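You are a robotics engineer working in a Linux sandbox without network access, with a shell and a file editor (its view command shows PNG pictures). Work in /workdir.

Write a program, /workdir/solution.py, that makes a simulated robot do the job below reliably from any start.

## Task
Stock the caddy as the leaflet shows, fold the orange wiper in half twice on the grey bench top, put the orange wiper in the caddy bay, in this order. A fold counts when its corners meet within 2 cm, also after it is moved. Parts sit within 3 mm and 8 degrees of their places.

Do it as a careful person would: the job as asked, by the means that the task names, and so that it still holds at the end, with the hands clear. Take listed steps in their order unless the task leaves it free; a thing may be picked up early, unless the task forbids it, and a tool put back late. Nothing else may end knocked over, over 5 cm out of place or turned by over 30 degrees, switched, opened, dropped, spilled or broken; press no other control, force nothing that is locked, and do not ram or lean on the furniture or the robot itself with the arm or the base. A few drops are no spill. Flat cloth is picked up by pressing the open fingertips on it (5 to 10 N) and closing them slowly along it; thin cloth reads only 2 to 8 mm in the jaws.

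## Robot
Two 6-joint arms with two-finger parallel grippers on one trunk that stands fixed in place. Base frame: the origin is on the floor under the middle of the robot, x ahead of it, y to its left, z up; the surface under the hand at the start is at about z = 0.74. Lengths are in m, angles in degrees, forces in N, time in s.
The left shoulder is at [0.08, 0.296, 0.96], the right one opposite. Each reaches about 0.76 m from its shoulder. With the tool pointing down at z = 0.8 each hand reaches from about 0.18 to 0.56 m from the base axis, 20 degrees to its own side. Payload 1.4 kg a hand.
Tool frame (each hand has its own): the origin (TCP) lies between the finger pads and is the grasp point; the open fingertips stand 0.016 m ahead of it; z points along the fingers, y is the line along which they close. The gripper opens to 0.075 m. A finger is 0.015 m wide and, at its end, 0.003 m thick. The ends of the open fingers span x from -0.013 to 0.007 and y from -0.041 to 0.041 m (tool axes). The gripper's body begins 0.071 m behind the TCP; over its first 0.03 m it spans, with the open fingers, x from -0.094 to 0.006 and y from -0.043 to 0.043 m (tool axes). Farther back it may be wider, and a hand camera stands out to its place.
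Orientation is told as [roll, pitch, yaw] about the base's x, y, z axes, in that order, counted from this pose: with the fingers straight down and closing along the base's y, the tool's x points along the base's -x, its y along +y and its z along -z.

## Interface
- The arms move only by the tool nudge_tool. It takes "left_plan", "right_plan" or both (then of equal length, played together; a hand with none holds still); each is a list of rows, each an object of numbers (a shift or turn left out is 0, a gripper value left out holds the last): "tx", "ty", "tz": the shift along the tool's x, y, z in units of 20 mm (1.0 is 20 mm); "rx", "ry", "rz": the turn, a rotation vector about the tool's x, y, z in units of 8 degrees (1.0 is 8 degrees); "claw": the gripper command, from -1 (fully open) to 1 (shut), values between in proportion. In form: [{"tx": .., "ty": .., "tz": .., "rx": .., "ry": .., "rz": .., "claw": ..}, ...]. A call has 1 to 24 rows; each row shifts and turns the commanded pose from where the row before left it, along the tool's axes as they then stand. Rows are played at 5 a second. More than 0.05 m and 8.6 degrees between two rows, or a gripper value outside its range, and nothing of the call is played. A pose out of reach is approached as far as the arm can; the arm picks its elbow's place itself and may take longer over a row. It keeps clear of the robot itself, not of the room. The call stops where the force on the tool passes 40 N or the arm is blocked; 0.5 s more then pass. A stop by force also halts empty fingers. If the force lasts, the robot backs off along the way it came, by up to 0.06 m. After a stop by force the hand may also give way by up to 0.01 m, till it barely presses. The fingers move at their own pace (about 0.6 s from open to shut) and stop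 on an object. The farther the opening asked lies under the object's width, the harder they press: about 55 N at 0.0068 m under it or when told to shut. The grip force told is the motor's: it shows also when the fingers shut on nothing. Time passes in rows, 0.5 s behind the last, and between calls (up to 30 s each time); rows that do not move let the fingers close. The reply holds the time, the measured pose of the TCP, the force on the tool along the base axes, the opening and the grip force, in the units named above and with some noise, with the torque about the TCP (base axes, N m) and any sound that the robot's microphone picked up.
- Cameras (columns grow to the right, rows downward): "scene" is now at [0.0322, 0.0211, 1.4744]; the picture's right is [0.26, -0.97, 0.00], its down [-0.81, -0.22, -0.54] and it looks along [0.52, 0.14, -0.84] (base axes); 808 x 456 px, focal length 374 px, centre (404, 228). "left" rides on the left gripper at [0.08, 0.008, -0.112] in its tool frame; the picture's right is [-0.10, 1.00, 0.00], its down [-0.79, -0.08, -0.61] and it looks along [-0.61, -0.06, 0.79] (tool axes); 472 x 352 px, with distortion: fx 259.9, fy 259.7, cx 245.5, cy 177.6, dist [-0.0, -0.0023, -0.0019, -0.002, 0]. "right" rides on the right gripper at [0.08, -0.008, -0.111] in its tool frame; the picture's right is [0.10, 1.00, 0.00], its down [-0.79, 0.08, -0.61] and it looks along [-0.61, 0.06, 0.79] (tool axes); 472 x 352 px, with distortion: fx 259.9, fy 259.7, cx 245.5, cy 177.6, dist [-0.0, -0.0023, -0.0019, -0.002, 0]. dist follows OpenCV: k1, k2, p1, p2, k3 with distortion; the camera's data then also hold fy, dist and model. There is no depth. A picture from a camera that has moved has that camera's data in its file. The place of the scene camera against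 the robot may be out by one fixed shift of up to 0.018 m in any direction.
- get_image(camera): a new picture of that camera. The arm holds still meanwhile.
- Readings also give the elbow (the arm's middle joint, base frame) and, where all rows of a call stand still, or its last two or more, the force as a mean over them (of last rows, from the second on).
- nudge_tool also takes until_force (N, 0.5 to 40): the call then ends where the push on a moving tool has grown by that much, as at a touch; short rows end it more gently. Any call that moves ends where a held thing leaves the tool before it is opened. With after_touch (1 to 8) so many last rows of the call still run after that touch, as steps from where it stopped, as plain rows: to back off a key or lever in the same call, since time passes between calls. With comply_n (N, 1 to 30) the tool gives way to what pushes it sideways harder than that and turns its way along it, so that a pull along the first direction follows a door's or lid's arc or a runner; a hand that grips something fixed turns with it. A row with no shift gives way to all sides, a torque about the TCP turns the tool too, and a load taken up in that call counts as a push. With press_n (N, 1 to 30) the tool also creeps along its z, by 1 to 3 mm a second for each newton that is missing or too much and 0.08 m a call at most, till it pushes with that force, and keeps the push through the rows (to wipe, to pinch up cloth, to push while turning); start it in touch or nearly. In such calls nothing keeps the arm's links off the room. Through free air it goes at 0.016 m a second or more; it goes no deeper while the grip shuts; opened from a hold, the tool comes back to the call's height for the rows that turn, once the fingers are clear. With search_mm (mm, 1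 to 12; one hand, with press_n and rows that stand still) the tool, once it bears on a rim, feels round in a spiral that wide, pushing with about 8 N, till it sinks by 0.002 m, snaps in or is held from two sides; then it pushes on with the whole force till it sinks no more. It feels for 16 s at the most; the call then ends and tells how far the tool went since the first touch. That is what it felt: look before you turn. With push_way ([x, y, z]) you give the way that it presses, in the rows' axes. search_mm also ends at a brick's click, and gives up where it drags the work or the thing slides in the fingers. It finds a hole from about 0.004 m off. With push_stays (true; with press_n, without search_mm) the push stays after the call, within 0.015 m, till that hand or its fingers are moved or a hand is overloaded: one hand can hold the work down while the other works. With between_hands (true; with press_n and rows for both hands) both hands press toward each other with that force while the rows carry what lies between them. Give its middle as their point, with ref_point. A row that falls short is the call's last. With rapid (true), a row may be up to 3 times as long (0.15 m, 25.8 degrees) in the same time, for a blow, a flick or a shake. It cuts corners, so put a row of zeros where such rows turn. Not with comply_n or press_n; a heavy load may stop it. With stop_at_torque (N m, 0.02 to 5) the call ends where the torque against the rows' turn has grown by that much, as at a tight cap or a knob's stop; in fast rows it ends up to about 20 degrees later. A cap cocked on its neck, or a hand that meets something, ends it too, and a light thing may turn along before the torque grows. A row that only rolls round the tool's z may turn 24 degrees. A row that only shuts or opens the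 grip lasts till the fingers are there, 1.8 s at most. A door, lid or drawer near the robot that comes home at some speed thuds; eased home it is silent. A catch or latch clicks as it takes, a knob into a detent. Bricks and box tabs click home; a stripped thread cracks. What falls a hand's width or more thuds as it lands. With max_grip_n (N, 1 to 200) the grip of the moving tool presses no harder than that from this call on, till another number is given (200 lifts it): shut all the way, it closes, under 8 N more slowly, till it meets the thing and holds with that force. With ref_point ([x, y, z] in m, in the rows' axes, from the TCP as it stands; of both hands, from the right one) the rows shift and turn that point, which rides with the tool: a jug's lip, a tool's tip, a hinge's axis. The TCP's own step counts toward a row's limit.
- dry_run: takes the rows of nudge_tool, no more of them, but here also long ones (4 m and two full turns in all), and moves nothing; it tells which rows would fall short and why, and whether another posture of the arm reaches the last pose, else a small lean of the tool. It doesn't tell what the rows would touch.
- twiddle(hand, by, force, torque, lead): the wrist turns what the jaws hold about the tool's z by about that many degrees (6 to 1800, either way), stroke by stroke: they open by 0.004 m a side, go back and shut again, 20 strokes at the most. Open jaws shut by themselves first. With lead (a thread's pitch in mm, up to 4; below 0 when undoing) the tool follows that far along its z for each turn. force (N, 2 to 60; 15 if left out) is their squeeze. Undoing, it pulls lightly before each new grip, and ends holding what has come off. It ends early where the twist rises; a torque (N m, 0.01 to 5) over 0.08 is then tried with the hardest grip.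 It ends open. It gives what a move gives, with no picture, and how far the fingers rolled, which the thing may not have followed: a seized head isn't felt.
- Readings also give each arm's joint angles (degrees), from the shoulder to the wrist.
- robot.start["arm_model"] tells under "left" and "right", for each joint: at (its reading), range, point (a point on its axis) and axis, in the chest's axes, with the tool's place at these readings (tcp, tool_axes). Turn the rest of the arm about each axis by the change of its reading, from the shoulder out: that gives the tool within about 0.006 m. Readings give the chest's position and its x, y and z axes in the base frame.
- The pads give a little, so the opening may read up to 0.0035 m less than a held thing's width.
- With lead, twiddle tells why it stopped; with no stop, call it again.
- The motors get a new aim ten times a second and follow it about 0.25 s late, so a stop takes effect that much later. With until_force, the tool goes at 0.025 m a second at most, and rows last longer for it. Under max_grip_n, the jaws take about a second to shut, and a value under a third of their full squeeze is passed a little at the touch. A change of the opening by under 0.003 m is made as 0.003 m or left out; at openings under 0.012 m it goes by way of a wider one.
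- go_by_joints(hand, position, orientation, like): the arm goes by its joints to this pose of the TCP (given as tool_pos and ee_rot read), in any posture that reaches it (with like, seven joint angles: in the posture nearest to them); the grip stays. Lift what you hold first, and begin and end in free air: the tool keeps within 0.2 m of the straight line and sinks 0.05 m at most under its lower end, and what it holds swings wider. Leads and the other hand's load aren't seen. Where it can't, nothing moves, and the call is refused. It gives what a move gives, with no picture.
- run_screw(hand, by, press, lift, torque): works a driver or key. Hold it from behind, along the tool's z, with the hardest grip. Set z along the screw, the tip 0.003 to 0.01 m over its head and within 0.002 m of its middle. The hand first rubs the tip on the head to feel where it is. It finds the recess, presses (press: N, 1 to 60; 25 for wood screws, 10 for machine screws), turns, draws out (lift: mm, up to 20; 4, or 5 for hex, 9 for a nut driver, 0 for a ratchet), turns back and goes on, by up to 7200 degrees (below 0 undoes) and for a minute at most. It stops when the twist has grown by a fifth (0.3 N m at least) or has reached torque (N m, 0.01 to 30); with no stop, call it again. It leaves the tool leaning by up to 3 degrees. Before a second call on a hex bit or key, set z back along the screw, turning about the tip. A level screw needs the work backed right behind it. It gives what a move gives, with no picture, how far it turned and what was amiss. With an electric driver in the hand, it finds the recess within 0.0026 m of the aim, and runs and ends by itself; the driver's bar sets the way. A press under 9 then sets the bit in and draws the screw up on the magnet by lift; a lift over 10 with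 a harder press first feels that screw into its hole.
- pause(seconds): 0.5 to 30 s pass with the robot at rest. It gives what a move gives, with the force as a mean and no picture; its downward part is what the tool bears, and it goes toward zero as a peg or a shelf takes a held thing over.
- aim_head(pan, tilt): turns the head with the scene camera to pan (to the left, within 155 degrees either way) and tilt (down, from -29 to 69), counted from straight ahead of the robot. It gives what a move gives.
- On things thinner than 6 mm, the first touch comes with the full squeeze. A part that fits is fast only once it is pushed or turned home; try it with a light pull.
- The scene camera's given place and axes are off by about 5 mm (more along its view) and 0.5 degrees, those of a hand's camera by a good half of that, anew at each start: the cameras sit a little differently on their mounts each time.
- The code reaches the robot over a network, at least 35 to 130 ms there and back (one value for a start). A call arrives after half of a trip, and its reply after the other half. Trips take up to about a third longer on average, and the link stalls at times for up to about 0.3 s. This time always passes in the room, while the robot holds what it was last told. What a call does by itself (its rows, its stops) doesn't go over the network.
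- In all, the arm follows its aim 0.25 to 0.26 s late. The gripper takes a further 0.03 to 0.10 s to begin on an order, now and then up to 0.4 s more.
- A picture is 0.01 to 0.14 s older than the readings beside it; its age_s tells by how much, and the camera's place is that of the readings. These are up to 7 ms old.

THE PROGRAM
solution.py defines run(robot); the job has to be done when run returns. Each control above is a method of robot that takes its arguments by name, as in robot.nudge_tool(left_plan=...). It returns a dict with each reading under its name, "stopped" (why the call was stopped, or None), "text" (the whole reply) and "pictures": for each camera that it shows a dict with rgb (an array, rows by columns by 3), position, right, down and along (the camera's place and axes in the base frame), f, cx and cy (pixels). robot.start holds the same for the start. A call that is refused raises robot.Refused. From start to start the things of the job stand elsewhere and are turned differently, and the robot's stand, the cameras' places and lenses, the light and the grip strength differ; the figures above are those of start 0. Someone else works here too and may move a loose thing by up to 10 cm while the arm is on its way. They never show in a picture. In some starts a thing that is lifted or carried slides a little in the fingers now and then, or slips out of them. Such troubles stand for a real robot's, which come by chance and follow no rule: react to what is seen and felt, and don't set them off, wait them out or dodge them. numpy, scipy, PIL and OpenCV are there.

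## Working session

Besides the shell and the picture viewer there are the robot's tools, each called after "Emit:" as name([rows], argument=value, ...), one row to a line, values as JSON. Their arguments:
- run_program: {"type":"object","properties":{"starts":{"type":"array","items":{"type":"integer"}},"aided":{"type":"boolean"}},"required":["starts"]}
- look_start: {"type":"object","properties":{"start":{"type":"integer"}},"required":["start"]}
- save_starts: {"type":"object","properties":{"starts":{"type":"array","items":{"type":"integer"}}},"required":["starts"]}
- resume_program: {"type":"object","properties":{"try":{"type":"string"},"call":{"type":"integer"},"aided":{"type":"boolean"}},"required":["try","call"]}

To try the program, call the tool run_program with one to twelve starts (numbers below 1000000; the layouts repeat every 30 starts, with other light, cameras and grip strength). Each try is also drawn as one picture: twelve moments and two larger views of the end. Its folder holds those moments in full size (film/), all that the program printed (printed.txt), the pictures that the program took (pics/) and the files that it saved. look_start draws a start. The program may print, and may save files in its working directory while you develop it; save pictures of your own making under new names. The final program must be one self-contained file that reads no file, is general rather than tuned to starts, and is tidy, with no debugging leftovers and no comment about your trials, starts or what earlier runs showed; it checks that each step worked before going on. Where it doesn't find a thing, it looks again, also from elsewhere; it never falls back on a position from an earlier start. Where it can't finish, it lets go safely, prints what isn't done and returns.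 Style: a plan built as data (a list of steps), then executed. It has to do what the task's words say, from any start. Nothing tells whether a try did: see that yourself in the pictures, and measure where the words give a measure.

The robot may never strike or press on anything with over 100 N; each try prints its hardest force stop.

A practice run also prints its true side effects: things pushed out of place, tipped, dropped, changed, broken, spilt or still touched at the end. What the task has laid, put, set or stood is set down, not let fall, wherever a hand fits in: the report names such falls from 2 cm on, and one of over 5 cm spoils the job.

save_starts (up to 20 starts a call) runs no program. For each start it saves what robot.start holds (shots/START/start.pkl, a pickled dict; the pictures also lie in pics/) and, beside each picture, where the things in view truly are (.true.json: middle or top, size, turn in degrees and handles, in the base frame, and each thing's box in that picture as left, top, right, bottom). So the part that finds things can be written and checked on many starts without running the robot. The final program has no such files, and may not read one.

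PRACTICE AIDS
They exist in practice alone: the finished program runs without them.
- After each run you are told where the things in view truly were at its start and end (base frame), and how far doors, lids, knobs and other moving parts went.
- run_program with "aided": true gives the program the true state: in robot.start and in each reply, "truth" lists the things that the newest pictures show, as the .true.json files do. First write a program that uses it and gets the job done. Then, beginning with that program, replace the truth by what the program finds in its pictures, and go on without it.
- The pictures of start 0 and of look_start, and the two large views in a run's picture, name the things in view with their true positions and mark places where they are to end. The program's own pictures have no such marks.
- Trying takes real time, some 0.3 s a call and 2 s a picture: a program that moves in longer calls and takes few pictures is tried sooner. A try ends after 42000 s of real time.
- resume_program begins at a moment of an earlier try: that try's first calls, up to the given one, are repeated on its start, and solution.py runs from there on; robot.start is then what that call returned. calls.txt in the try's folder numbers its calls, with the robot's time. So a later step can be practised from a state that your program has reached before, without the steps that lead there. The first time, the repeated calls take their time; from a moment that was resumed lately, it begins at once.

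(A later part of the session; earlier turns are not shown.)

```bash
cd /workdir/dev; cat src/62_handling.py
```

```text
# ---------------------------------------------------------------- handling the wiper

PLEAT_OPENING = 0.040
PLY = 0.002
# Openings of the jaws: with nothing in them, with a good hold on cloth at the least, with one ply at the most.
EMPTY, THINNEST, ONE_PLY = 0.0002, 0.0008, 0.0031


@dataclass
class Pinch:
    """A grip on flat cloth: the place between the open fingertips and the way from the first to the second.

    Fingertips that stand on the cloth draw its top ply into a pleat; on the bench astride a corner they
    gather all plies. The hand moves by drift while its fingers close. facing, if given,
    tells which way round the hand has to stand.
    """

    place: np.ndarray
    way: np.ndarray
    opening: float = PLEAT_OPENING
    drift: np.ndarray = field(default_factory=lambda: np.zeros(3))
    facing: np.ndarray = None
    cost: float = 0.0
    least_lean: int = -20

    def at(self, opening):
        return self.place + self.drift * max(1 - opening / self.opening, 0)

    def moved(self, motion):
        turn = motion[:3, :3]
        return replace(self, place=carry(motion, self.place), way=turn @ self.way, drift=turn @ self.drift,
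                       facing=None if self.facing is None else turn @ self.facing)


@dataclass
class Hold:
    """A pinch and the hand's heading and lean for it."""

    pinch: Pinch
    heading: float
    lean: float
    cost: float = 0.0

    @property
    def axes(self):
        return tool_axes(self.heading, self.lean)

    def pose(self, opening=FULL_OPENING):
        return at_tip(self.pinch.at(opening), self.axes)

    def moved(self, motion):
        return replace(self, pinch=self.pinch.moved(motion), heading=self.heading + heading_of(motion[:3, 0]))


def taking(start, turn, end):
    """The level motion that takes one point to another and turns about it."""
    return pose_of(end) @ turn_about_z(turn) @ pose_of(-start)


def tips(rig, hands=SIDE):
    return {hand: tip_of(rig.arms[hand].pose) for hand in hands}


def holds_for(room, hand, pinch, motions):
    """The ways in which a hand can take a pinch and undo it after motions, each with the arm's balls there."""
    holds = [Hold(replace(pinch, facing=level(heading)), heading, lean, pinch.cost + (lean / 25) ** 2)
             for heading in wrapped(heading_of(pinch.way) + np.array([-90, 90])) for lean in range(pinch.least_lean, 56, 5)
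             if pinch.facing is None or pinch.facing @ level(heading) > -1e-6]
    poses = np.array([[hold.pose(), hold.pose(0), shifted(hold.pose(), 0.04 * UP)] for hold in holds])
    poses = np.concatenate([poses] + [motion @ poses for motion in motions], 1)
    points, axes = poses[..., :3, 3], poses[..., :3, :3]
    fits = in_reach(hand, points, axes, spare=0.015, room=7).all(1)
    twists = wrapped(heading_of(axes[..., 1]) - 90 - heading_of(points - arm_root(hand)))
    balls = [arm_balls(hand, points[:, k], axes[:, k], pinch.opening * (k % 3 != 1)) for k in range(poses.shape[1])]
    costs = crowding(np.min([room.clearance(each) for each in balls], 0), 0.015) + ((twists / 70) ** 4).max(1)
    return [(replace(holds[k], cost=holds[k].cost + costs[k]), [(middles[k], radii) for middles, radii in balls])
            for k in np.flatnonzero(fits & (costs < 100))]


def best_holds(room, pinches, idle=None, motions=()):
    """The cheapest holds, out of several pinches for each hand, that keep the arms apart; and their cost.

    idle holds the balls of an arm that stays where it is.
    """
    options = [[option for pinch in some for option in holds_for(room, hand, pinch, motions)] for hand, some in pinches.items()]
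    choices = [(sum(hold.cost for hold, _ in each), *zip(*each)) for each in product(*options)]
    best, least = None, 200
    for cost, holds, balls in sorted(choices, key=lambda choice: choice[0]):
        if cost < least:
            cost += crowding(min(map(balls_apart, balls[0], repeat(idle) if idle else balls[1])) - 0.012, 0.025)
        if cost < least:
            best, least = dict(zip(pinches, holds)), cost
    return best, least


def choose_holds(room, pinches, idle=None, motions=()):
    holds, cost = best_holds(room, pinches, idle, motions)
    if holds is None:
        raise Trouble("the hands cannot take the wiper where it lies")
    dbg('chosen', round(cost, 1), [(round(h.heading), h.lean, h.pinch.place[:2]) for h in holds.values()])  #dbg
    return holds


def hover_over(rig, room, holds, height):
    travel(rig, room, {hand: shifted(hold.pose(), height * UP) for hand, hold in holds.items()},
           jaws={hand: hold.pinch.opening for hand, hold in holds.items()})


def touch_down(rig, poses, weights):
    """Bring fingertips straight down until they press with their weights; returns how far off they are."""
    rig.settle({hand: shifted(pose, 0.009 * UP) for hand, pose in poses.items()}, within=0.002, step=0.02)
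    rig.press({hand: [shifted(pose, z * UP) for z in (0.006, 0.003, 0.001, 0, 0)] for hand, pose in poses.items()},
              {hand: [-share * weights[hand] * UP for share in (0, 0, 0, 0.5, 1)] for hand in poses})
    misses = {hand: tips(rig)[hand] - tip_of(pose) for hand, pose in poses.items()}
    dbg('touch', {hand: (np.round(1e3 * misses[hand], 1), rig.arms[hand].force) for hand in poses})  #dbg
    return {hand: np.clip(miss, (-0.01, -0.01, -0.004), (0.01, 0.01, 0.03)) for hand, miss in misses.items()}


def lift_off(rig, weights, height=0.025):
    """Take the weights off the fingertips before they rise, so that they do not skid."""
    rises = (0, 0, 0, 0.002, 0.005, 0.01, height)
    rig.press({hand: [shifted(rig.arms[hand].pose, rise * UP) for rise in rises] for hand in weights},
              {hand: [-share * weight * UP for share in (0.6, 0.3, 0, 0, 0, 0, 0)] for hand, weight in weights.items()})


def close_on(rig, holds, lift=0.025):
    """Press the fingertips on the cloth and close them along it; returns the holds as they came about."""
    weights = {hand: 7.0 if hold.pinch.place[2] > BENCH_Z + PLY / 2 else 4.5 for hand, hold in holds.items()}
    misses = touch_down(rig, {hand: hold.pose() for hand, hold in holds.items()}, weights)
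    [rig.look(hand) for hand in holds]  #dbg
    for _ in range(3):
        count = int(max(rig.arms[hand].opening for hand in holds) / 0.0035) + 1
        openings = {hand: line(rig.arms[hand].opening, 0, count) for hand in holds}
        ways = {hand: [shifted(hold.pose(each), misses[hand]) for each in openings[hand]]
                for hand, hold in holds.items()}
        forces = {hand: [weights[hand] * (min(0.55, 30 * each) * unit(hold.pinch.drift) - UP)
                         for each in openings[hand]] for hand, hold in holds.items()}
        if not rig.press(ways, forces, openings, rest=2):
            break
    [rig.look(hand) for hand in holds]; dbg('closed', [rig.arms[hand].opening for hand in holds]); W('closed')  #dbg
    rig.shift(dict.fromkeys(holds, lift * UP), step=lift / 1.9)
    if not all(THINNEST <= rig.arms[hand].opening < 0.012 for hand in holds):
        raise Trouble("the fingers did not catch the wiper")
    return {hand: hold.moved(pose_of(at_height(misses[hand], 0))) for hand, hold in holds.items()}


def set_down(rig, holds, weight=1.0):
    """Set held cloth down and open the fingers the way that they closed, so that it springs flat."""
    weights = dict.fromkeys(holds, weight)
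    touch_down(rig, {hand: hold.pose(0) for hand, hold in holds.items()}, weights)
    [rig.look(hand) for hand in holds]; FE('placed')  #dbg
    openings = dict.fromkeys(holds, line(0.003, PLEAT_OPENING, 9))
    ways = {hand: [shifted(rig.arms[hand].pose, hold.pinch.at(each) - hold.pinch.at(0)) for each in openings[hand]]
            for hand, hold in holds.items()}
    rig.press(ways, {hand: [-weight * UP] * 9 for hand in holds}, openings, rest=2)
    [rig.look(hand) for hand in holds]; FE('opened')  #dbg
    lift_off(rig, weights, 0.04)


def lead_wiper(rig, room, tracks, ends, shares=None, step=0.025, **options):
    """Lead fingertips along equally long lists of points while the hands turn toward end axes."""
    wishes = {}
    for hand, track in tracks.items():
        start = rig.arms[hand].pose
        end = at_tip(track[-1], ends[hand])
        shares = line(0, 1, len(track)) if shares is None else shares
        wishes[hand] = [at_tip(point, turning(hand, start, end, share)) for point, share in zip(track, shares)]
    follow(rig, room, wishes, step=step, **options)
    if any(rig.arms[hand].opening < EMPTY for hand in tracks):
        raise Trouble("the wiper slipped out of the fingers")


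def line(start, end, count):
    return np.linspace(start, end, count + 1)[1:]


def carry_wiper(rig, room, tops, axes):
    """Lift the held cloth and bring the fingertips to their tops, turning it on the way."""
    starts = tips(rig, tops)
    first, last = (np.mean(list(each.values()), 0) for each in (starts, tops))
    shares = line(0, 1, 10)
    late, early = np.clip(1.6 * shares - 0.6, 0, 1), np.minimum(2 * shares, 1)
    across, up = (late, early) if last[2] > first[2] + 0.05 else (shares, shares**3)
    middles = first + (last - first) * np.c_[across, across, up]
    tracks = {}
    for hand in tops:
        out, goal = starts[hand] - first, tops[hand] - last
        turns = heading_of(out) + wrapped(heading_of(goal) - heading_of(out)) * across
        spans = line(np.linalg.norm(out[:2]), np.linalg.norm(goal[:2]), len(shares))
        tracks[hand] = middles + level(turns) * spans[:, None] + shares[:, None] * goal[2] * UP
    lead_wiper(rig, room, tracks, axes, across, step=0.03, rest=3)


def span_of(rig):
    return np.linalg.norm(np.subtract(*tips(rig).values()))


def park(rig, room, hands=SIDE):
    travel(rig, room, {hand: park_pose(hand) for hand in hands})


def let_go(rig, room, hands=SIDE):
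    """Bring held cloth down well within the bench's edge, open the hands and take them out of the way."""
    holding = {hand: tip for hand, tip in tips(rig, hands).items() if rig.arms[hand].opening < 0.012 and tip[2] > WIPER_Z + 0.035}
    with suppress(Trouble):
        if holding:
            inward = max(room.front + 0.15 - min(tip[0] for tip in holding.values()), 0) * level(0)
            tracks = {hand: [tip + inward / 2, *line(tip + inward, at_height(tip + inward, WIPER_Z + 0.02), 4)] for hand, tip in holding.items()}
            lead_wiper(rig, room, tracks, {hand: rig.arms[hand].pose[:3, :3] for hand in holding})
    rig.shift(dict.fromkeys(hands, 0.003 * UP), jaws=dict.fromkeys(hands, PLEAT_OPENING), rest=2)
    park(rig, room, hands)
```

```bash
cd /workdir/dev; cat src/60_wiper.py src/64_spreading.py
```

```text
# ---------------------------------------------------------------- seeing the wiper

WIPER_SIDE = 0.292
WIPER_Z = BENCH_Z + 0.002
WIPER_CHART = Chart((0.10, -0.85), (0.90, 0.40), 0.001)


def wiper_cover(view):
    """For each pixel the share that the wiper takes up."""
    red, green, blue = np.moveaxis(view.smooth + 5, -1, 0)
    orange = (red > 2.0 * blue) & (red > 1.45 * green) & (green > 1.27 * blue)
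    core = ndimage.binary_opening(orange, np.ones((4, 4)))
    if core.sum() < 250:
        raise Trouble("the wiper is not seen")
    warm = view.rgb[..., 1] - view.rgb[..., 2]
    usual = blurred(warm * core, 4) / np.maximum(blurred(core, 4), 1e-6)
    usual = np.where(ndimage.binary_dilation(core, iterations=12), usual, np.inf)
    return np.where(core, 1, np.clip(warm / np.maximum(usual, 0.5 * np.median(warm[core])), 0, 1)).astype(np.float32)


@dataclass
class Corner:
    """Where two straight stretches of an outline meet: their directions from there, their lengths."""

    point: np.ndarray
    ways: np.ndarray
    lengths: np.ndarray
    blunt: float
    index: int

    @property
    def angle(self):
        return np.degrees(np.arccos(self.ways[0] @ self.ways[1]))


def line_through(points):
    """The middle and direction of the line that fits points, and their greatest distance from it."""
    offsets = points - points.mean(0)
    way = np.linalg.svd(offsets, full_matrices=False)[2][0]
    return points.mean(0), way * np.sign(way @ offsets[-1]), np.abs(np.cross(offsets, way)[:, 2]).max()


def crossing(a, a_way, b, b_way):
    return a + a_way * np.cross(b - a, b_way)[2] / np.cross(a_way, b_way)[2]


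class Outline:
    """The wiper's outline as if it all lay at one height, counter-clockwise from above.

    With near, it is the outline of the piece that shows most around that point.
    """

    def __init__(self, view, near=None, z=WIPER_Z):
        pixels = view.project(WIPER_CHART.points(z))
        self.seen = view.inside(pixels, 0)
        if view.tool is not None:
            self.seen &= ~cover(view, view.pose, (view.tool, view.opening), grow=3)(pixels)
        mask = (view.sample(pixels, blurred(wiper_cover(view), 0.5)) > 0.5) & self.seen
        around = True if near is None else np.linalg.norm(WIPER_CHART.points(near[2]) - near, axis=-1) < 0.07
        self.mask = ndimage.binary_fill_holes(largest_patch(mask, around))
        if self.mask.sum() < 1000:
            raise Trouble("the wiper is not on the bench")
        border = cv2.findContours(self.mask.astype(np.uint8), cv2.RETR_EXTERNAL, cv2.CHAIN_APPROX_NONE)[0][0]
        places = ndimage.gaussian_filter1d(WIPER_CHART.place(border[:, 0, ::-1]), 1.5, axis=0, mode="wrap")
        run = np.cumsum(np.linalg.norm(places - np.roll(places, 1, 0), axis=1))
        even = np.arange(0, run[-1], 0.001)
        self.points = np.c_[np.stack([np.interp(even, run, each) for each in places.T], 1), np.full(len(even), z)]
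        self.sure = WIPER_CHART.read(ndimage.minimum_filter(self.seen, 7), self.points) > 0.5
        self.sure &= ~view.hidden(self.points)
        self.area = self.mask.sum() * WIPER_CHART.cell**2
        self.middle = at_height(WIPER_CHART.place(np.argwhere(self.mask).mean(0)), z)

    def farthest(self, heading):
        return self.points[(self.points @ level(heading)).argmax()]

    def inward_at(self, tip):
        """The heading from a tip of the outline into the cloth."""
        return heading_of(self.points[np.linalg.norm(self.points - tip, axis=1) < 0.03].mean(0) - tip)

    @cached_property
    def depth(self):
        return ndimage.distance_transform_edt(self.mask) * WIPER_CHART.cell

    @cached_property
    def corners(self):
        before, after = (unit(np.roll(self.points, shift, 0) - self.points) for shift in (20, -20))
        bend = np.degrees(np.arctan2(np.cross(-before, after)[:, 2], -(before * after).sum(1)))
        corners = []
        for index in np.flatnonzero((bend == ndimage.maximum_filter1d(bend, 41, mode="wrap")) & (bend > 45)):
            sides = [(index + way * np.arange(8, 320)) % len(bend) for way in (1, -1)]
            if not all(self.sure[side[5:22]].all() for side in sides):
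                continue
            lengths = [max(n for n in range(20, 313, 4) if n == 20 or line_through(self.points[side[:n]])[2] < 0.004)
                       for side in sides]
            (a, a_way, _), (b, b_way, _) = (line_through(self.points[side[:min(n, 50)]]) for side, n in zip(sides, lengths))
            point = crossing(a, a_way, b, b_way)
            corners.append(Corner(point, np.array([a_way, b_way]), (np.array(lengths) + 8) / 1000,
                                  np.linalg.norm(self.points - point, axis=1).min(), index))
        return corners

    @cached_property
    def frame(self):
        """The corners of the four straight lines that fit best, counter-clockwise."""
        corners = np.c_[cv2.boxPoints(cv2.minAreaRect(self.points[:, :2].astype(np.float32))), [self.middle[2]] * 4]
        corners = corners[np.argsort(heading_of(corners - self.middle))]
        for reach in (0.04, 0.015, 0.008):
            lines = []
            for start, side in zip(corners, np.roll(corners, -1, 0) - corners):
                share = (self.points - start) @ side / (side @ side)
                near = (np.abs(share - 0.5) < 0.42) & (np.abs(np.cross(self.points - start, unit(side))[:, 2]) < reach)
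                lines.append(line_through(self.points[near])[:2] if near.sum() > 20 else (start, unit(side)))
            corners = np.array([crossing(*lines[k - 1], *lines[k]) for k in range(4)])
        return corners

    def misfit(self, length, width):
        """By how much the outline departs from a rectangle of this size."""
        sides = np.roll(self.frame, -1, 0) - self.frame
        lengths = np.linalg.norm(sides, axis=1)
        outside = np.cross(self.points[:, None] - self.frame, unit(sides))[..., 2].max(1)
        skew = abs(unit(sides[0] - sides[2]) @ (sides[1] - sides[3])) / 2
        dbg('misfit', lengths, round(outside.max(), 4), round(outside.min(), 4), round(skew, 4))  #dbg
        return max(min(np.abs(lengths - np.roll([length, width] * 2, k)).max() for k in (0, 1)),
                   outside.max(), -outside.min() / 2, skew / 2)


def corners_seen(views, near, inward, within):
    """The square corners that pictures show near a point, with the cloth on their inward side."""
    corners = []
    for view in views:
        with suppress(Trouble):
            found = [corner for corner in Outline(view, near).corners if np.linalg.norm(corner.point - near) < within
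                     and abs(corner.angle - 90) < 30 and unit(corner.ways.sum(0)) @ unit(inward) > 0.8]
            dbg('seen', view.n, [(c.point[:2], round(c.angle), c.lengths, round(c.blunt, 3)) for c in found])  #dbg
            corners += found
    return corners


# ---------------------------------------------------------------- spreading the wiper out

SIDE_GAP = 0.04
TIP_DEPTH = 0.019
PLEATED_SPAN = 0.196
DIAGONAL = WIPER_SIDE * np.sqrt(2)


def working_corner(room):
    """Where the near left corner of the wiper is to lie: beside the caddy, in reach of both hands."""
    return np.array([max(room.front + 0.015, 0.275), min(room.caddy[1, 3] - CADDY_HALF[1] - SIDE_GAP, 0), WIPER_Z])


def pleats_near(room, outline, tip, hem=None):
    """For some directions, or along a hem, the pleat nearest to a tip that has both fingertips on the cloth."""
    places = Chart(tip - 0.1, tip + 0.1, 0.002).points(WIPER_Z).reshape(-1, 3)
    places[:, 0] = np.maximum(places[:, 0], room.front + 0.012)
    pinches, inward = [], outline.inward_at(tip)
    headings = inward + np.arange(-75, 90, 30) if hem is None else [heading_of(hem * (hem @ level(inward)))]
    for way in level(np.array(headings)):
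        draw = way * PLEAT_OPENING / 2
        inside = np.minimum(*(WIPER_CHART.read(outline.depth, places + side * draw) for side in (-1, 1)))
        costs = np.linalg.norm(places - tip, axis=1) + 5 * np.maximum(0.011 - inside, 0)
        pinches.append(Pinch(places[costs.argmin()], way, drift=draw, cost=costs.min() / 0.01))
    return pinches


def gathers_near(room, outline, tip):
    """For some directions the pinch that stands astride a tip and pushes its edges together."""
    offsets = outline.points[np.linalg.norm(outline.points - tip, axis=1) < 0.03] - tip
    pinches = []
    for turn, facing in product((0, -15, 15, -30, 30), (1, -1)):
        ahead, across = level(outline.inward_at(tip) + turn + np.array([0, 90]))
        depth = TIP_DEPTH - 0.004 * facing
        sides = offsets[offsets @ ahead < depth + 0.002] @ across
        place = at_height(tip + (depth - 0.008) * ahead + across * (sides.min() + sides.max()) / 2, BENCH_Z)
        pinches.append(Pinch(place, across, max(np.ptp(sides), 0.02) + 0.016, 0.008 * ahead, facing * ahead, (turn / 12) ** 2))
    return pinches


def take_tips(rig, room, outline, wanted, pinches_near):
    """Pinch tips of the outline, each where a look from close by shows it."""
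    idle = next((arm.balls for hand, arm in rig.arms.items() if hand not in wanted), None)
    pinches = {hand: pinches_near(room, outline, tip) for hand, tip in wanted.items()}
    holds = choose_holds(room, pinches, idle)
    hover_over(rig, room, holds, 0.06)
    for hand, tip in wanted.items():
        closer = Outline(rig.look(hand), holds[hand].pinch.place)
        near = np.linalg.norm(closer.points - tip, axis=1) < 0.035
        if not near.any():
            raise Trouble("the wiper is not where it was")
        nearest = np.flatnonzero(near)[(closer.points[near] @ level(outline.inward_at(tip))).argmin()]
        dbg('closer', hand, tip[:2], np.round(1e3 * (closer.points[nearest] - tip)[:2]), closer.sure[nearest])  #dbg
        if closer.sure[nearest] and pinches_near is gathers_near:
            pinches[hand] = gathers_near(room, closer, closer.points[nearest])
        elif closer.sure[nearest]:
            pinches[hand] = [pinch.moved(pose_of(closer.points[nearest] - tip)) for pinch in pinches[hand]]
        pinches[hand] = [replace(pinch, facing=level(holds[hand].heading)) for pinch in pinches[hand]
                         if pinch.facing is None or pinch.facing @ level(holds[hand].heading) > 0]
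    holds = choose_holds(room, pinches, idle)
    hover_over(rig, room, holds, 0.03)
    return close_on(rig, holds)


def take_one_ply(rig, room, hand, heading, choices):
    """Pinch the tip that points toward a heading; again and in other ways while that takes no ply or several."""
    for left, pinches_near in reversed(list(enumerate(reversed(choices)))):
        outline = Outline(rig.look("scene"))
        try:
            take_tips(rig, room, outline, {hand: outline.farthest(heading)}, pinches_near)
            if rig.arms[hand].opening < ONE_PLY or not left:
                return
        except Trouble:
            if not left:
                raise
        let_go(rig, room, [hand])


def draw_along(rig, room, ends, axes, way, length, drag=0.0):
    """Lift held cloth of a length until it hangs free, and draw it out along a way to just over end points."""
    stations = [(length + drag + 0.01, length + 0.03)] + [(1.08 * up - 0.016 + drag, up) for up in np.linspace(length - 0.01, 0.02, 6)]
    tracks = {hand: [end - back * way + up * UP for back, up in stations + [(0, 0.015)]] for hand, end in ends.items()}
    carry_wiper(rig, room, {hand: track[0] for hand, track in tracks.items()}, axes)
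    rig.look('scene'); W('hanging')  #dbg
    lead_wiper(rig, room, {hand: track[1:] for hand, track in tracks.items()}, axes)


def lay_out(rig, room, holds, way, length, drag):
    """Draw held cloth out along a way and set it down in these holds."""
    draw_along(rig, room, {hand: hold.pinch.at(0) for hand, hold in holds.items()},
               {hand: hold.axes for hand, hold in holds.items()}, way, length, drag)
    set_down(rig, holds)


def unfold(rig, room, heading):
    """Open the cloth corner by corner: what trails behind when it is drawn out is one of its own corners."""
    start, length = working_corner(room), DIAGONAL - TIP_DEPTH
    for count in range(5):
        take_one_ply(rig, room, "right", heading, (gathers_near, pleats_near, pleats_near))
        draw_along(rig, room, {"right": start + [0.12, -0.04 - length, 0]}, {"right": tool_axes(50, 10)}, level(-90), length)
        offsets = Outline(rig.look("scene")).points - tips(rig)["right"]
        trailing = offsets[np.linalg.norm(offsets, axis=1).argmax()]
        heading = heading_of(trailing)
        dbg('# drawn', np.linalg.norm(trailing)); W('drawn')  #dbg
        if np.linalg.norm(trailing) > length - 0.05 - 0.01 * count:
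            break
        let_go(rig, room)
    else:
        raise Trouble("the wiper does not fall open")
    take_one_ply(rig, room, "left", heading, (gathers_near, gathers_near, pleats_near))
    ends = {"left": start + [0.24, -0.02, 0], "right": start + [0.24, -0.015 - span_of(rig), 0]}
    draw_along(rig, room, ends, {"left": tool_axes(-50, 35), "right": tool_axes(50, 10)}, level(0), DIAGONAL / 2)
    let_go(rig, room, ["right"])
    rig.look('scene'); dbg('# triangle'); W('triangle')  #dbg
    take_one_ply(rig, room, "right", 180, (pleats_near,) * 3)
    ends = {"left": start + [0.29, -0.02, 0], "right": start + [0.29, -0.02 - min(span_of(rig) + 0.02, WIPER_SIDE - 0.04), 0]}
    draw_along(rig, room, ends, {"left": tool_axes(-20, 35), "right": tool_axes(10, 25)}, level(0), 0.27)
    let_go(rig, room)


def tip_cost(room, corner):
    """How little a tip of the outline promises to be one of the cloth's own corners."""
    return corner.blunt / 0.01 + abs(corner.angle - 90) / 20 + 0.03 / corner.lengths.min() + 5 * (corner.point[0] < room.front)


def hem_cost(room, outline, left, right):
    """How little two tips promise to be the ends of one hem that the hands can take."""
    span = right.point - left.point
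    count = (right.index - left.index) % len(outline.points)
    rims = np.split(np.roll(outline.points, -left.index, 0) - left.point, [count])
    bulges = [np.abs(np.cross(rim, unit(span))[:, 2]).max() for rim in rims]
    awkward = abs(wrapped(-90 - heading_of(span))) > 45 or bulges[0] > bulges[1]
    return (min(bulges) / 0.015 + abs(np.linalg.norm(span) - WIPER_SIDE) / 0.02
            + tip_cost(room, left) + tip_cost(room, right) + 100 * awkward)


def smooth(rig, room, outline, left, right):
    """Lift the cloth by the ends of a hem and lay it out flat with that hem nearest."""
    holds = take_tips(rig, room, outline, {"left": left, "right": right}, partial(pleats_near, hem=right - left))
    turn, start = wrapped(-90 - heading_of(right - left)), working_corner(room) + [0.02, (PLEATED_SPAN - WIPER_SIDE) / 2, 0]
    ends = {"left": start, "right": start - PLEATED_SPAN * level(90)}
    pinches = {hand: [hold.pinch.moved(taking(hold.pinch.at(0), turn, ends[hand]))] for hand, hold in holds.items()}
    lay_out(rig, room, choose_holds(room, pinches), level(180), 0.28, min(0.375 - start[0], 0.07))
    park(rig, room)


def lies_flat(outline):
    """Whether the outline is a square with four sharp corners and side edges of full length."""
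    if outline.area < 0.88 * WIPER_SIDE**2:
        return False
    near, far = hem_toward(outline, 180), hem_toward(outline, 0)
    edges = [np.linalg.norm(near.corners[hand] - far.corners[other(hand)]) for hand in SIDE]
    blunt = cdist(outline.frame, outline.points).min(1)
    dbg('misfit edges', np.round(edges, 3), 'blunt', np.round(blunt, 3))  #dbg
    return outline.misfit(WIPER_SIDE, WIPER_SIDE) < 0.025 and min(edges) > WIPER_SIDE - 0.011 and blunt.max() < 0.013


def hem_to_smooth(room, outline):
    """The ends of the most promising hem that the hands can take, or None."""
    hems = [(hem_cost(room, outline, *pair), *(corner.point for corner in pair)) for pair in permutations(outline.corners, 2)]
    for cost, left, right in sorted(hems, key=lambda hem: hem[0]):
        dbg('hem cost', round(cost, 1), left, right)  #dbg
        if cost > 7 or outline.area < 0.05:
            return None
        if best_holds(room, {hand: pleats_near(room, outline, tip, right - left) for hand, tip in zip(SIDE, (left, right))})[0]:
            return left, right


def spread_wiper(rig, room, outline, attempt):
    """One go at getting the cloth flat, by the means that its outline and the goes so far suggest."""
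    hem = hem_to_smooth(room, outline)
    if hem and attempt % 6 < 5:
        smooth(rig, room, outline, *hem)
    else:
        best = min(outline.corners, key=lambda corner: tip_cost(room, corner), default=None)
        unfold(rig, room, heading_of(best.point - outline.middle) if attempt and best else -125)
```

```bash
cd /workdir/dev; cat src/66_folding.py; echo ------; cat old_66_folding.py; echo -----; cat c40.py; cat dbg.py
```

```text
# ---------------------------------------------------------------- folding the wiper

HALF_SIDE = WIPER_SIDE / 2
FINGER_WIDTH = 0.015
PLEAT_INSET = 0.012
# The lower ply of the first fold juts out by this much, so that the fingertips can take it for the second.
MARGIN = 0.010
TAUT = 0.003


@dataclass
class Hem:
    """An edge of the wiper: for each hand that comes from outside a corner, and the way into the cloth."""

    corners: dict

    @classmethod
    def toward(cls, outline, heading):
        return cls({hand: outline.frame[(outline.frame @ level(heading - 45 * side)).argmax()] for hand, side in SIDE.items()})

    @property
    def middle(self):
        return np.mean(list(self.corners.values()), 0)

    @property
    def along(self):
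        return unit(self.corners["right"] - self.corners["left"])

    @property
    def inward(self):
        return np.cross(UP, self.along)


def hem_toward(outline, heading):
    return Hem.toward(outline, heading)


def first_pleats(end, inward):
    """The pleats that raise a crease near one of its ends, for a hand that stands either way round."""
    return [Pinch(end + inset * inward, np.cross(UP, inward), facing=facing)
            for facing, inset in ((inward, PLEAT_INSET), (-inward, PLEAT_INSET + FINGER_WIDTH))]


def second_pleats(closed, opened):
    """The pleats on the middles of the doubled cloth's closed and open edges."""
    across, turns = unit(opened - closed), np.arange(0, 91, 15)
    return {"left": [Pinch(closed + PLEAT_INSET * across + PLY * UP, np.cross(UP, facing), facing=facing, cost=(turn / 20) ** 2)
                     for turn, facing in zip(turns, level(heading_of(across) + turns))],
            "right": [Pinch(opened - 0.004 * across, np.cross(UP, across), facing=-across, least_lean=30)]}


def double_over(rig, room, holds, motion, way):
    """Lift cloth held along its middle and lay it out doubled; the motion moves the crease, which leads along a way."""
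    ends = {hand: hold.moved(motion) for hand, hold in holds.items()}
    apart = unit(ends["left"].pinch.place - ends["right"].pinch.place)
    for hand, end in ends.items():
        ahead = end.pinch.way * np.sign(end.pinch.way @ way) * PLEAT_OPENING / 2
        end.pinch = replace(end.pinch, place=end.pinch.place + ahead + SIDE[hand] * TAUT / 2 * apart, drift=-ahead)
    lay_out(rig, room, ends, way, 0.135, 0.015)


def strip_places(room):
    """Places for the first crease, as its middle and heading, the ones first that suit the second fold."""
    places = []
    for heading, aside in product((0, -10, -20, -30), (0, 0.03, 0.06)):
        across = HALF_SIDE * level(heading - 90)
        corner = np.array([max(room.front + 0.02, 0.24) - across[0], working_corner(room)[1] + 0.015 - aside, WIPER_Z])
        middle = corner + HALF_SIDE * level(heading)
        places.append((best_holds(room, second_pleats(middle, middle + across))[1], middle, heading))
    return sorted(places, key=lambda place: place[0])


def fold_first(rig, room, outline):
    """Lift the flat cloth by the middles of its side edges and lay it out doubled, its crease toward the caddy."""
    near, far = Hem.toward(outline, 180), Hem.toward(outline, 0)
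    edges = {hand: np.array([near.corners[hand], far.corners[other(hand)]]) for hand in SIDE}
    crease = Hem({hand: edge.mean(0) - MARGIN / 2 * near.inward for hand, edge in edges.items()})
    pinches = {hand: first_pleats(crease.corners[hand], side * crease.along) for hand, side in SIDE.items()}
    choices = []
    for cost, middle, heading in strip_places(room):
        motion = taking(crease.middle, heading - heading_of(crease.along), middle + PLY * UP)
        choices.append((cost + best_holds(room, pinches, motions=[motion])[1], motion, heading))
    _, motion, heading = min(choices, key=lambda choice: choice[0])
    dbg('strip', [(round(c[0]), c[2]) for c in choices])  #dbg
    holds = choose_holds(room, pinches, motions=[motion])
    hover_over(rig, room, holds, 0.08)
    for hand, edge in edges.items():
        view = rig.look(hand)
        seen = [corners_seen([view], end, outline.middle - end, 0.02) for end in edge]
        if all(seen):
            off = (seen[0][0].point + seen[1][0].point) / 2 - edge.mean(0)
            dbg('off', hand, off)  #dbg
            holds[hand] = holds[hand].moved(pose_of(off))
    double_over(rig, room, close_on(rig, holds), motion, level(heading + 90))


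def fold_second(rig, room, outline):
    """Lift the doubled cloth by its middle and lay it out with the new crease nearest."""
    opened, closed = Hem.toward(outline, -105), Hem.toward(outline, 75)
    width = (closed.middle - opened.middle) @ opened.inward
    pinches = second_pleats(opened.middle + width * opened.inward, opened.middle)
    motions = [pose_of(back * opened.along + 2 * PLY * UP) for back in (-0.07, -0.035, 0, 0.035)]
    motion = min(motions, key=lambda motion: best_holds(room, pinches, motions=[motion])[1] + 50 * motion[0, 3])
    holds = choose_holds(room, pinches, motions=[motion])
    hover_over(rig, room, holds, 0.04)
    closer = Outline(rig.look("right"), opened.middle)
    along, inward = ((closer.points[closer.sure] - opened.middle) @ way for way in (opened.along, opened.inward))
    near = (np.abs(along) < 0.04) & (np.abs(inward) < 0.02)
    if near.sum() < 15:
        raise Trouble("the wiper is not where it was")
    dbg('edge off', np.median(inward[near]), near.sum())  #dbg
    holds["right"] = holds["right"].moved(pose_of(np.median(inward[near]) * opened.inward))
    holds = close_on(rig, holds)
    rig.look_round(); W('lifted')  #dbg
    double_over(rig, room, holds, motion, -opened.along)
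------
# ---------------------------------------------------------------- folding the wiper

HALF_SIDE = WIPER_SIDE / 2
FOLDED_WIDTH = 0.139
PLEAT_INSET = 0.028
MARGIN = 0.010
# Gathering a corner: where the fingertips meet, along the hem and into the cloth, and how far outside it they begin.
GATHER, OUTSIDE = {"left": np.array([0.012, 0.032]), "right": np.array([0.019, 0.032])}, 0.009
# Where a gathered corner passes while folding: how far ahead of the corner to fold onto, and how high.
DRAWING = (0.11, 0.285), (0.07, 0.26), (0.03, 0.238), (-0.01, 0.215), (-0.05, 0.19), (-0.085, 0.17), (-0.12, 0.14), (-0.15, 0.115), (-0.175, 0.085)
TURNING = (-0.155, 0.108), (-0.13, 0.118), (-0.105, 0.105), (-0.075, 0.08), (-0.045, 0.05)
LANDING = (-0.02, 0.032), (0, 0.018)
STOWING = (-0.115, 0.175), (-0.12, 0.135), (-0.10, 0.11), (-0.07, 0.085), (-0.04, 0.055), (-0.015, 0.035), (0, 0.022)


@dataclass
class Hem:
    """An edge of the wiper: for each hand a corner, and there the ways along the edge and into the cloth."""

    corners: dict
    ways: dict

    @classmethod
    def straight(cls, corners, inward):
        along = unit(at_height(corners["right"] - corners["left"], 0))
        inward = unit(inward - along * (inward @ along))
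        return cls(corners, {hand: np.array([along * side, inward]) for hand, side in SIDE.items()})

    @property
    def middle(self):
        return np.mean(list(self.corners.values()), 0)

    @property
    def width(self):
        return np.linalg.norm(np.subtract(*self.corners.values()))

    @property
    def inward(self):
        return unit(sum(ways[1] for ways in self.ways.values()))

    def astride(self, hand, up=0.0):
        """The pinch that gathers all plies of a corner: each finger pushes one edge squarely in and pulls on neither."""
        meeting = at_height(self.corners[hand], BENCH_Z + up) + GATHER[hand] @ self.ways[hand]
        first, second = (GATHER[hand] + OUTSIDE)[:, None] * self.ways[hand]
        drift = (first + second) / 2
        return Pinch(meeting - drift, unit(first - second), np.linalg.norm(first - second), drift, drift)

    def pinches(self, up=0.0, turns=(0,)):
        """For each hand its pinch, turned toward the other hand by each of some angles."""
        pinches = {hand: self.astride(hand, up) for hand in SIDE}
        return {hand: [replace(pinch.moved(taking(pinch.at(0), -SIDE[hand] * turn, pinch.at(0))), cost=(turn / 15) ** 2)
                       for turn in turns] for hand, pinch in pinches.items()}

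    def track(self, stations):
        return {hand: [self.astride(hand, up).at(0) - ahead * self.inward for ahead, up in stations] for hand in SIDE}

    def seen_in(self, views, within, hands=SIDE):
        """The hem with those corners that pictures show, and the hands whose corners these are."""
        corners, ways, shown = dict(self.corners), dict(self.ways), []
        for hand, expected in ((hand, self.ways[hand]) for hand in hands):
            seen = corners_seen(views, corners[hand], expected.sum(0), within)
            if seen:
                turn = heading_of(sum(unit(corner.ways.sum(0)) for corner in seen)) - heading_of(expected.sum(0))
                corners[hand] = np.median([corner.point for corner in seen], 0)
                ways[hand] = carry(turn_about_z(turn), expected)
                shown.append(hand)
        dbg('hem', corners, shown)  #dbg
        return Hem(corners, ways), shown

    def matched_to(self, seen, shown):
        """The hem, straight and of the same width, moved onto the corners shown."""
        if not shown:
            raise Trouble("the corners to fold onto are not seen")
        along = unit(seen.corners["right"] - seen.corners["left"]) if shown[1:] else seen.ways[shown[0]][0] * SIDE[shown[0]]
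        half = along * self.width / 2
        middle = np.mean([seen.corners[hand] + SIDE[hand] * half for hand in shown], 0)
        return Hem.straight({hand: middle - side * half for hand, side in SIDE.items()}, self.inward)


def take_hem(rig, room, hem, thickness):
    """Gather both corners of a hem; the right one has to read at least this thick."""
    hover_over(rig, room, choose_holds(room, hem.pinches()), 0.04)
    seen, shown = hem.seen_in([rig.look(hand) for hand in SIDE], 0.018)
    if not shown:
        raise Trouble("the wiper is not where it was")
    holds = close_on(rig, choose_holds(room, Hem.straight(seen.corners, hem.inward).pinches()))
    if rig.arms["right"].opening < thickness:
        set_down(rig, holds)
        raise Trouble("the fingers did not catch all plies")
    return holds


def lay_lower_half(rig, room, goal, axes):
    """Draw the hanging cloth's free end onto the bench, and again while its plies land apart."""
    tracks = goal.track(DRAWING)
    for _ in range(4):
        carry_wiper(rig, room, {hand: track[0] for hand, track in tracks.items()}, axes)
        rig.take(rig.robot.pause(seconds=2))
        rig.look('scene'); W('hanging')  #dbg
        lead_wiper(rig, room, {hand: track[1:] for hand, track in tracks.items()}, axes)
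        seen, shown = goal.seen_in(rig.look_round(), 0.08)
        FE('top'); dbg('width', seen.width)  #dbg
        if len(shown) == 2 and abs(seen.width - FOLDED_WIDTH) < 0.009:
            break
    return goal.matched_to(seen, shown)


def fold_second(rig, room, outline):
    """Lift the doubled cloth by its near end, draw its lower half onto the bench and lay the held end on the free one."""
    goal = folding_end(room, False)
    axes = {hand: hold.axes for hand, hold in choose_holds(room, goal.pinches(0.006)).items()}
    take_hem(rig, room, hem_toward(outline, 165), 0.0028)
    goal = lay_lower_half(rig, room, goal, axes)
    lead_wiper(rig, room, goal.track(TURNING), axes)
    goal = goal.matched_to(*goal.seen_in(rig.look_round(), 0.04))
    holds = choose_holds(room, goal.pinches(3 * PLY, turns=(0, 15, 30)))
    lead_wiper(rig, room, goal.track(LANDING), {hand: hold.axes for hand, hold in holds.items()}, step=0.015)
    set_down(rig, holds)


def stow(rig, room, outline):
    """Lift the folded cloth by its open end and lay it in the bay, crease first."""
    ahead, across = room.caddy[:3, :2].T
    end = at_height(carry(room.caddy, BAY_MIDDLE), BAY_Z) - HALF_SIDE / 2 * ahead
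    goal = Hem.straight({hand: end + side * FOLDED_WIDTH / 2 * across for hand, side in SIDE.items()}, ahead)
    holds = choose_holds(room, goal.pinches(BAY_Z - BENCH_Z + PLY, turns=(0, 15, 30)))
    axes = {hand: hold.axes for hand, hold in holds.items()}
    take_hem(rig, room, hem_toward(outline, 165), 0.004)
    tracks = goal.track(STOWING)
    rig.shift(dict.fromkeys(SIDE, 0.04 * UP), step=0.02)
    carry_wiper(rig, room, {hand: at_height(tip, tracks[hand][0][2]) + 0.05 * ahead for hand, tip in tips(rig).items()},
                {hand: arm.pose[:3, :3] for hand, arm in rig.arms.items()})
    carry_wiper(rig, room, {hand: track[0] for hand, track in tracks.items()}, axes)
    rig.take(rig.robot.pause(seconds=2))
    rig.look_round(); FE('hanging')  #dbg
    lead_wiper(rig, room, {hand: track[1:] for hand, track in tracks.items()}, axes, step=0.015)
    set_down(rig, holds)


def folding_end(room, with_crease):
    """Where the near end of the folded wiper leaves the hands most room, also along its long crease if asked."""
    ends, costs = [], []
    for heading, back, aside in product((-10, -20, -30), (0, 0.02, 0.04), (0.02, 0.05, 0.085, 0.12)):
        across = HALF_SIDE * level(heading - 90)
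        corner = np.array([max(room.front + 0.03, 0.315) + back - across[0], working_corner(room)[1] - aside, WIPER_Z])
        ends.append(Hem.straight({"left": corner, "right": corner + across}, level(heading)))
        costs.append(best_holds(room, ends[-1].pinches())[1] + 50 * (back + aside))
        if with_crease:
            places = {hand: corner + (HALF_SIDE - side * (HALF_SIDE - PLEAT_INSET)) * level(heading) for hand, side in SIDE.items()}
            costs[-1] += best_holds(room, {hand: [Pinch(place, unit(across))] for hand, place in places.items()})[1]
    dbg('end', np.round(costs), ends[np.argmin(costs)].corners)  #dbg
    return ends[np.argmin(costs)]


def fold_first(rig, room, outline):
    """Lift the flat cloth by the middles of its side edges and lay it out doubled, its crease toward the caddy."""
    near, far = hem_toward(outline, 180), hem_toward(outline, 0)
    edges = {hand: np.array([near.corners[hand], far.corners[other(hand)]]) for hand in SIDE}
    crease = Hem.straight({hand: edge.mean(0) - MARGIN / 2 * near.inward for hand, edge in edges.items()}, -near.inward)
    end = folding_end(room, True)
    across, ahead = end.ways["left"]
    motion = taking(crease.middle, heading_of(across) - heading_of(crease.inward), end.corners["left"] + HALF_SIDE * ahead + PLY * UP)
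    holds = holds_for_move(room, {hand: Pinch(crease.corners[hand] + PLEAT_INSET * along, inward)
                                  for hand, (along, inward) in crease.ways.items()}, dict.fromkeys(SIDE, motion))
    hover_over(rig, room, holds, 0.08)
    for hand, edge in edges.items():
        view = rig.look(hand)
        seen = [corners_seen([view], end, outline.middle - end, 0.02) for end in edge]
        if all(seen):
            off = (seen[0][0].point + seen[1][0].point) / 2 - edge.mean(0)
            dbg('off', hand, off)  #dbg
            holds[hand] = holds[hand].moved(pose_of(off))
    holds = close_on(rig, holds)
    pinches = {hand: hold.pinch.moved(pose_of(-across * PLEAT_OPENING / 2) @ motion) for hand, hold in holds.items()}
    lay_out(rig, room, choose_holds(room, {hand: [replace(pinch, drift=pinch.way * PLEAT_OPENING / 2)] for hand, pinch in pinches.items()}), -across, 0.135, 0.015)


def hem_toward(outline, heading):
    """The side of a four-cornered outline that faces a heading, for hands that come from there."""
    return Hem.straight({hand: outline.frame[(outline.frame @ level(heading - 45 * side)).argmax()] for hand, side in SIDE.items()},
                        -level(heading))
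-----
def run(robot):
    rig,caddy=dev_setup(robot,park=False); room=dev_room(caddy)
    o=survey(rig,'strip'); fold_second(rig,room,o); park(rig,room); o=survey(rig,'square'); o.misfit(HALF_SIDE,HALF_SIDE)
# ---- dev only
import pickle as _pk, time as _time, os as _os
np.set_printoptions(precision=4, suppress=True, linewidth=200)
class _D: n=0; t0=_time.time(); truth={}; calls=0; time=0; on=True; last=None; tag=''
def dbg(*a):
    if _D.on: print(f'[{_time.time()-_D.t0:.0f}s c{_D.calls} t{_D.time}]',*a,file=open('log.txt','a'))
    else: print(*a)
def dbg_move(rig,hand,reply,options):
    arm=rig.arms[hand]
    print(f'c{_D.calls} t{reply["time"]}',hand,'at',arm.point,'off',np.round((arm.read[:3,3]-pose_at(hand,arm.aim)[:3,3])*1e3,1),np.round(arm.angles-arm.aim,2),'F',arm.force,'open',arm.opening,options,reply['stopped'],
          [l for l in reply['text'].split('\n') if not l.startswith(('left_','right_','time:','chest','head pan')) and 'joints allow' not in l],file=open('moves.txt','a'))
def dbg_view(rig,camera,view):
    d=dict(vars(view)); d['rgb']=np.clip(np.round(view.rgb),0,255).astype(np.uint8)
    view.n=_D.n
    _pk.dump(dict(view=d,cam=camera,truth=_D.truth,calls=_D.calls),open(f'v{_D.n:03d}_{camera}.pkl','wb')); _D.n+=1
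def dbg_save(name,**k):
    if _D.on: _pk.dump(k,open(f's{_D.n:03d}_{name}.pkl','wb'))
def dbg_img(name,im):
    if _D.on: cv2.imwrite(f'i{_D.n:03d}_{name}.png',np.clip(im,0,255).astype(np.uint8)[...,::-1])
class Rec:
    def __init__(s,r):
        s._r=r; s.start=r.start; s.Refused=r.Refused; s._t(r.start)
    def _t(s,rep):
        _D.last=rep; _D.time=rep.get('time',_D.time)
        _D.truth={**_D.truth,**{t['name']:t for t in rep.get('truth') or []}}
    def __getattr__(s,n):
        def f(**k):
            rep=getattr(s._r,n)(**k); _D.calls+=1; s._t(rep); return rep
        return f
def load_view(f):
    d=_pk.load(open(f,'rb')); v=View.__new__(View); vars(v).update(d['view']); v.rgb=v.rgb.astype(np.float32); v.truth=d['truth']; v.cam=d['cam']; v.calls=d['calls']; return v
def start_sig(robot):
    p=robot.start['pictures']; return tuple(np.round(np.r_[p['scene']['position'],robot.start['head pan, tilt']],3).tolist())
def dev_setup(robot,park=True):
    rig=Rig(robot); sig=start_sig(robot) if 'left' in robot.start.get('pictures',{}) else None
    if park:
        rig.swing({h:park_pose(h) for h in SIDE}); rig.take(robot.aim_head(pan=0,tilt=57))
    if sig in _CAL or (sig is None and _USE):
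        c=_CAL[sig or _USE]
        for h,a in rig.arms.items(): a.errors,a.camera_error=map(np.array,c['arms'][h])
        rig.scene_error=np.array(c['scene']); caddy=np.array(c['caddy'])
    else:
        view=rig.look('scene'); seen=find_caddy(view)
        caddy=calibrate(rig,dev_room(seen))
        rig.scene_error=fit_scene_camera(view,caddy,seen)
    dbg_save('cal',sig=sig,caddy=caddy,arms={h:(a.errors,a.camera_error) for h,a in rig.arms.items()},scene=rig.scene_error)
    _D.caddy=caddy
    return rig,caddy
def mine(points): return np.array(points)
def W(tag=''):
    if 'orange wiper' not in _D.truth: return
    w=_D.truth['orange wiper']; c=mine(w['own_corners']); dbg('wiper',tag,np.round(c,3).tolist(),w['lies_open'],w['top_z'],'sides',np.round(np.linalg.norm(c-np.roll(c,1,0),axis=1),3)); return c
def dev_room(caddy):
    cx,cy=caddy[:2,3]
    lx,ly=_D.truth['leaflet']['centre'][:2] if 'leaflet' in _D.truth else (cx+0.35,cy-0.08)
    return Room(caddy,cx-0.19,cy+0.385,pose_of([lx,ly,BENCH_Z])@turn_about_z(_D.truth['leaflet']['yaw']+90 if 'leaflet' in _D.truth else 0)@small_motion([-0.097,0,0,0,np.radians(LEAFLET_LEAN),0]),{**{k:Part(k,at_height(carry(caddy,k.socket),BAY_Z)) for k in KINDS},**{k.name:Part(k,at_height(_D.truth[k.name]['centre'],BENCH_Z)) for k in KINDS if k.name in _D.truth}})
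def FE(tag):
    c=W(tag)
    if c is None: return
    d=lambda i,j:np.linalg.norm(c[i]-c[j]); dbg(tag,'fold1 err',np.round(min([d(0,1),d(2,3)],[d(0,3),d(1,2)],key=max),4),'all',round(max(d(i,j) for i in range(4) for j in range(i)),4))
def survey(rig,tag):
    o=Outline(rig.look('scene')); dbg('#',tag,round(o.area,4)); dbg('tips',[(np.round(c.point[:2],3).tolist(),round(c.angle),c.lengths.tolist(),round(float(c.blunt),3)) for c in o.corners]); FE('# '+tag); return o
def SE(tag):
    c=W(tag)
    if c is None: return
    pairs=min([(0,1),(3,2)],[(0,3),(1,2)],key=lambda ps:max(np.linalg.norm(c[i]-c[j]) for i,j in ps))
    u=unit(at_height(c[list(pairs[0])].mean(0)-c[list(pairs[1])].mean(0),0)); u*=np.sign(u[0]); w=np.cross(u,UP)
    dbg('strip errors (along, out)',[(np.round(c[i,:2],3).tolist(),np.round(1e3*np.array([(c[i]-c[j])@u,(c[i]-c[j])@w,c[i,2]-c[j,2]])).tolist()) for i,j in pairs])
```

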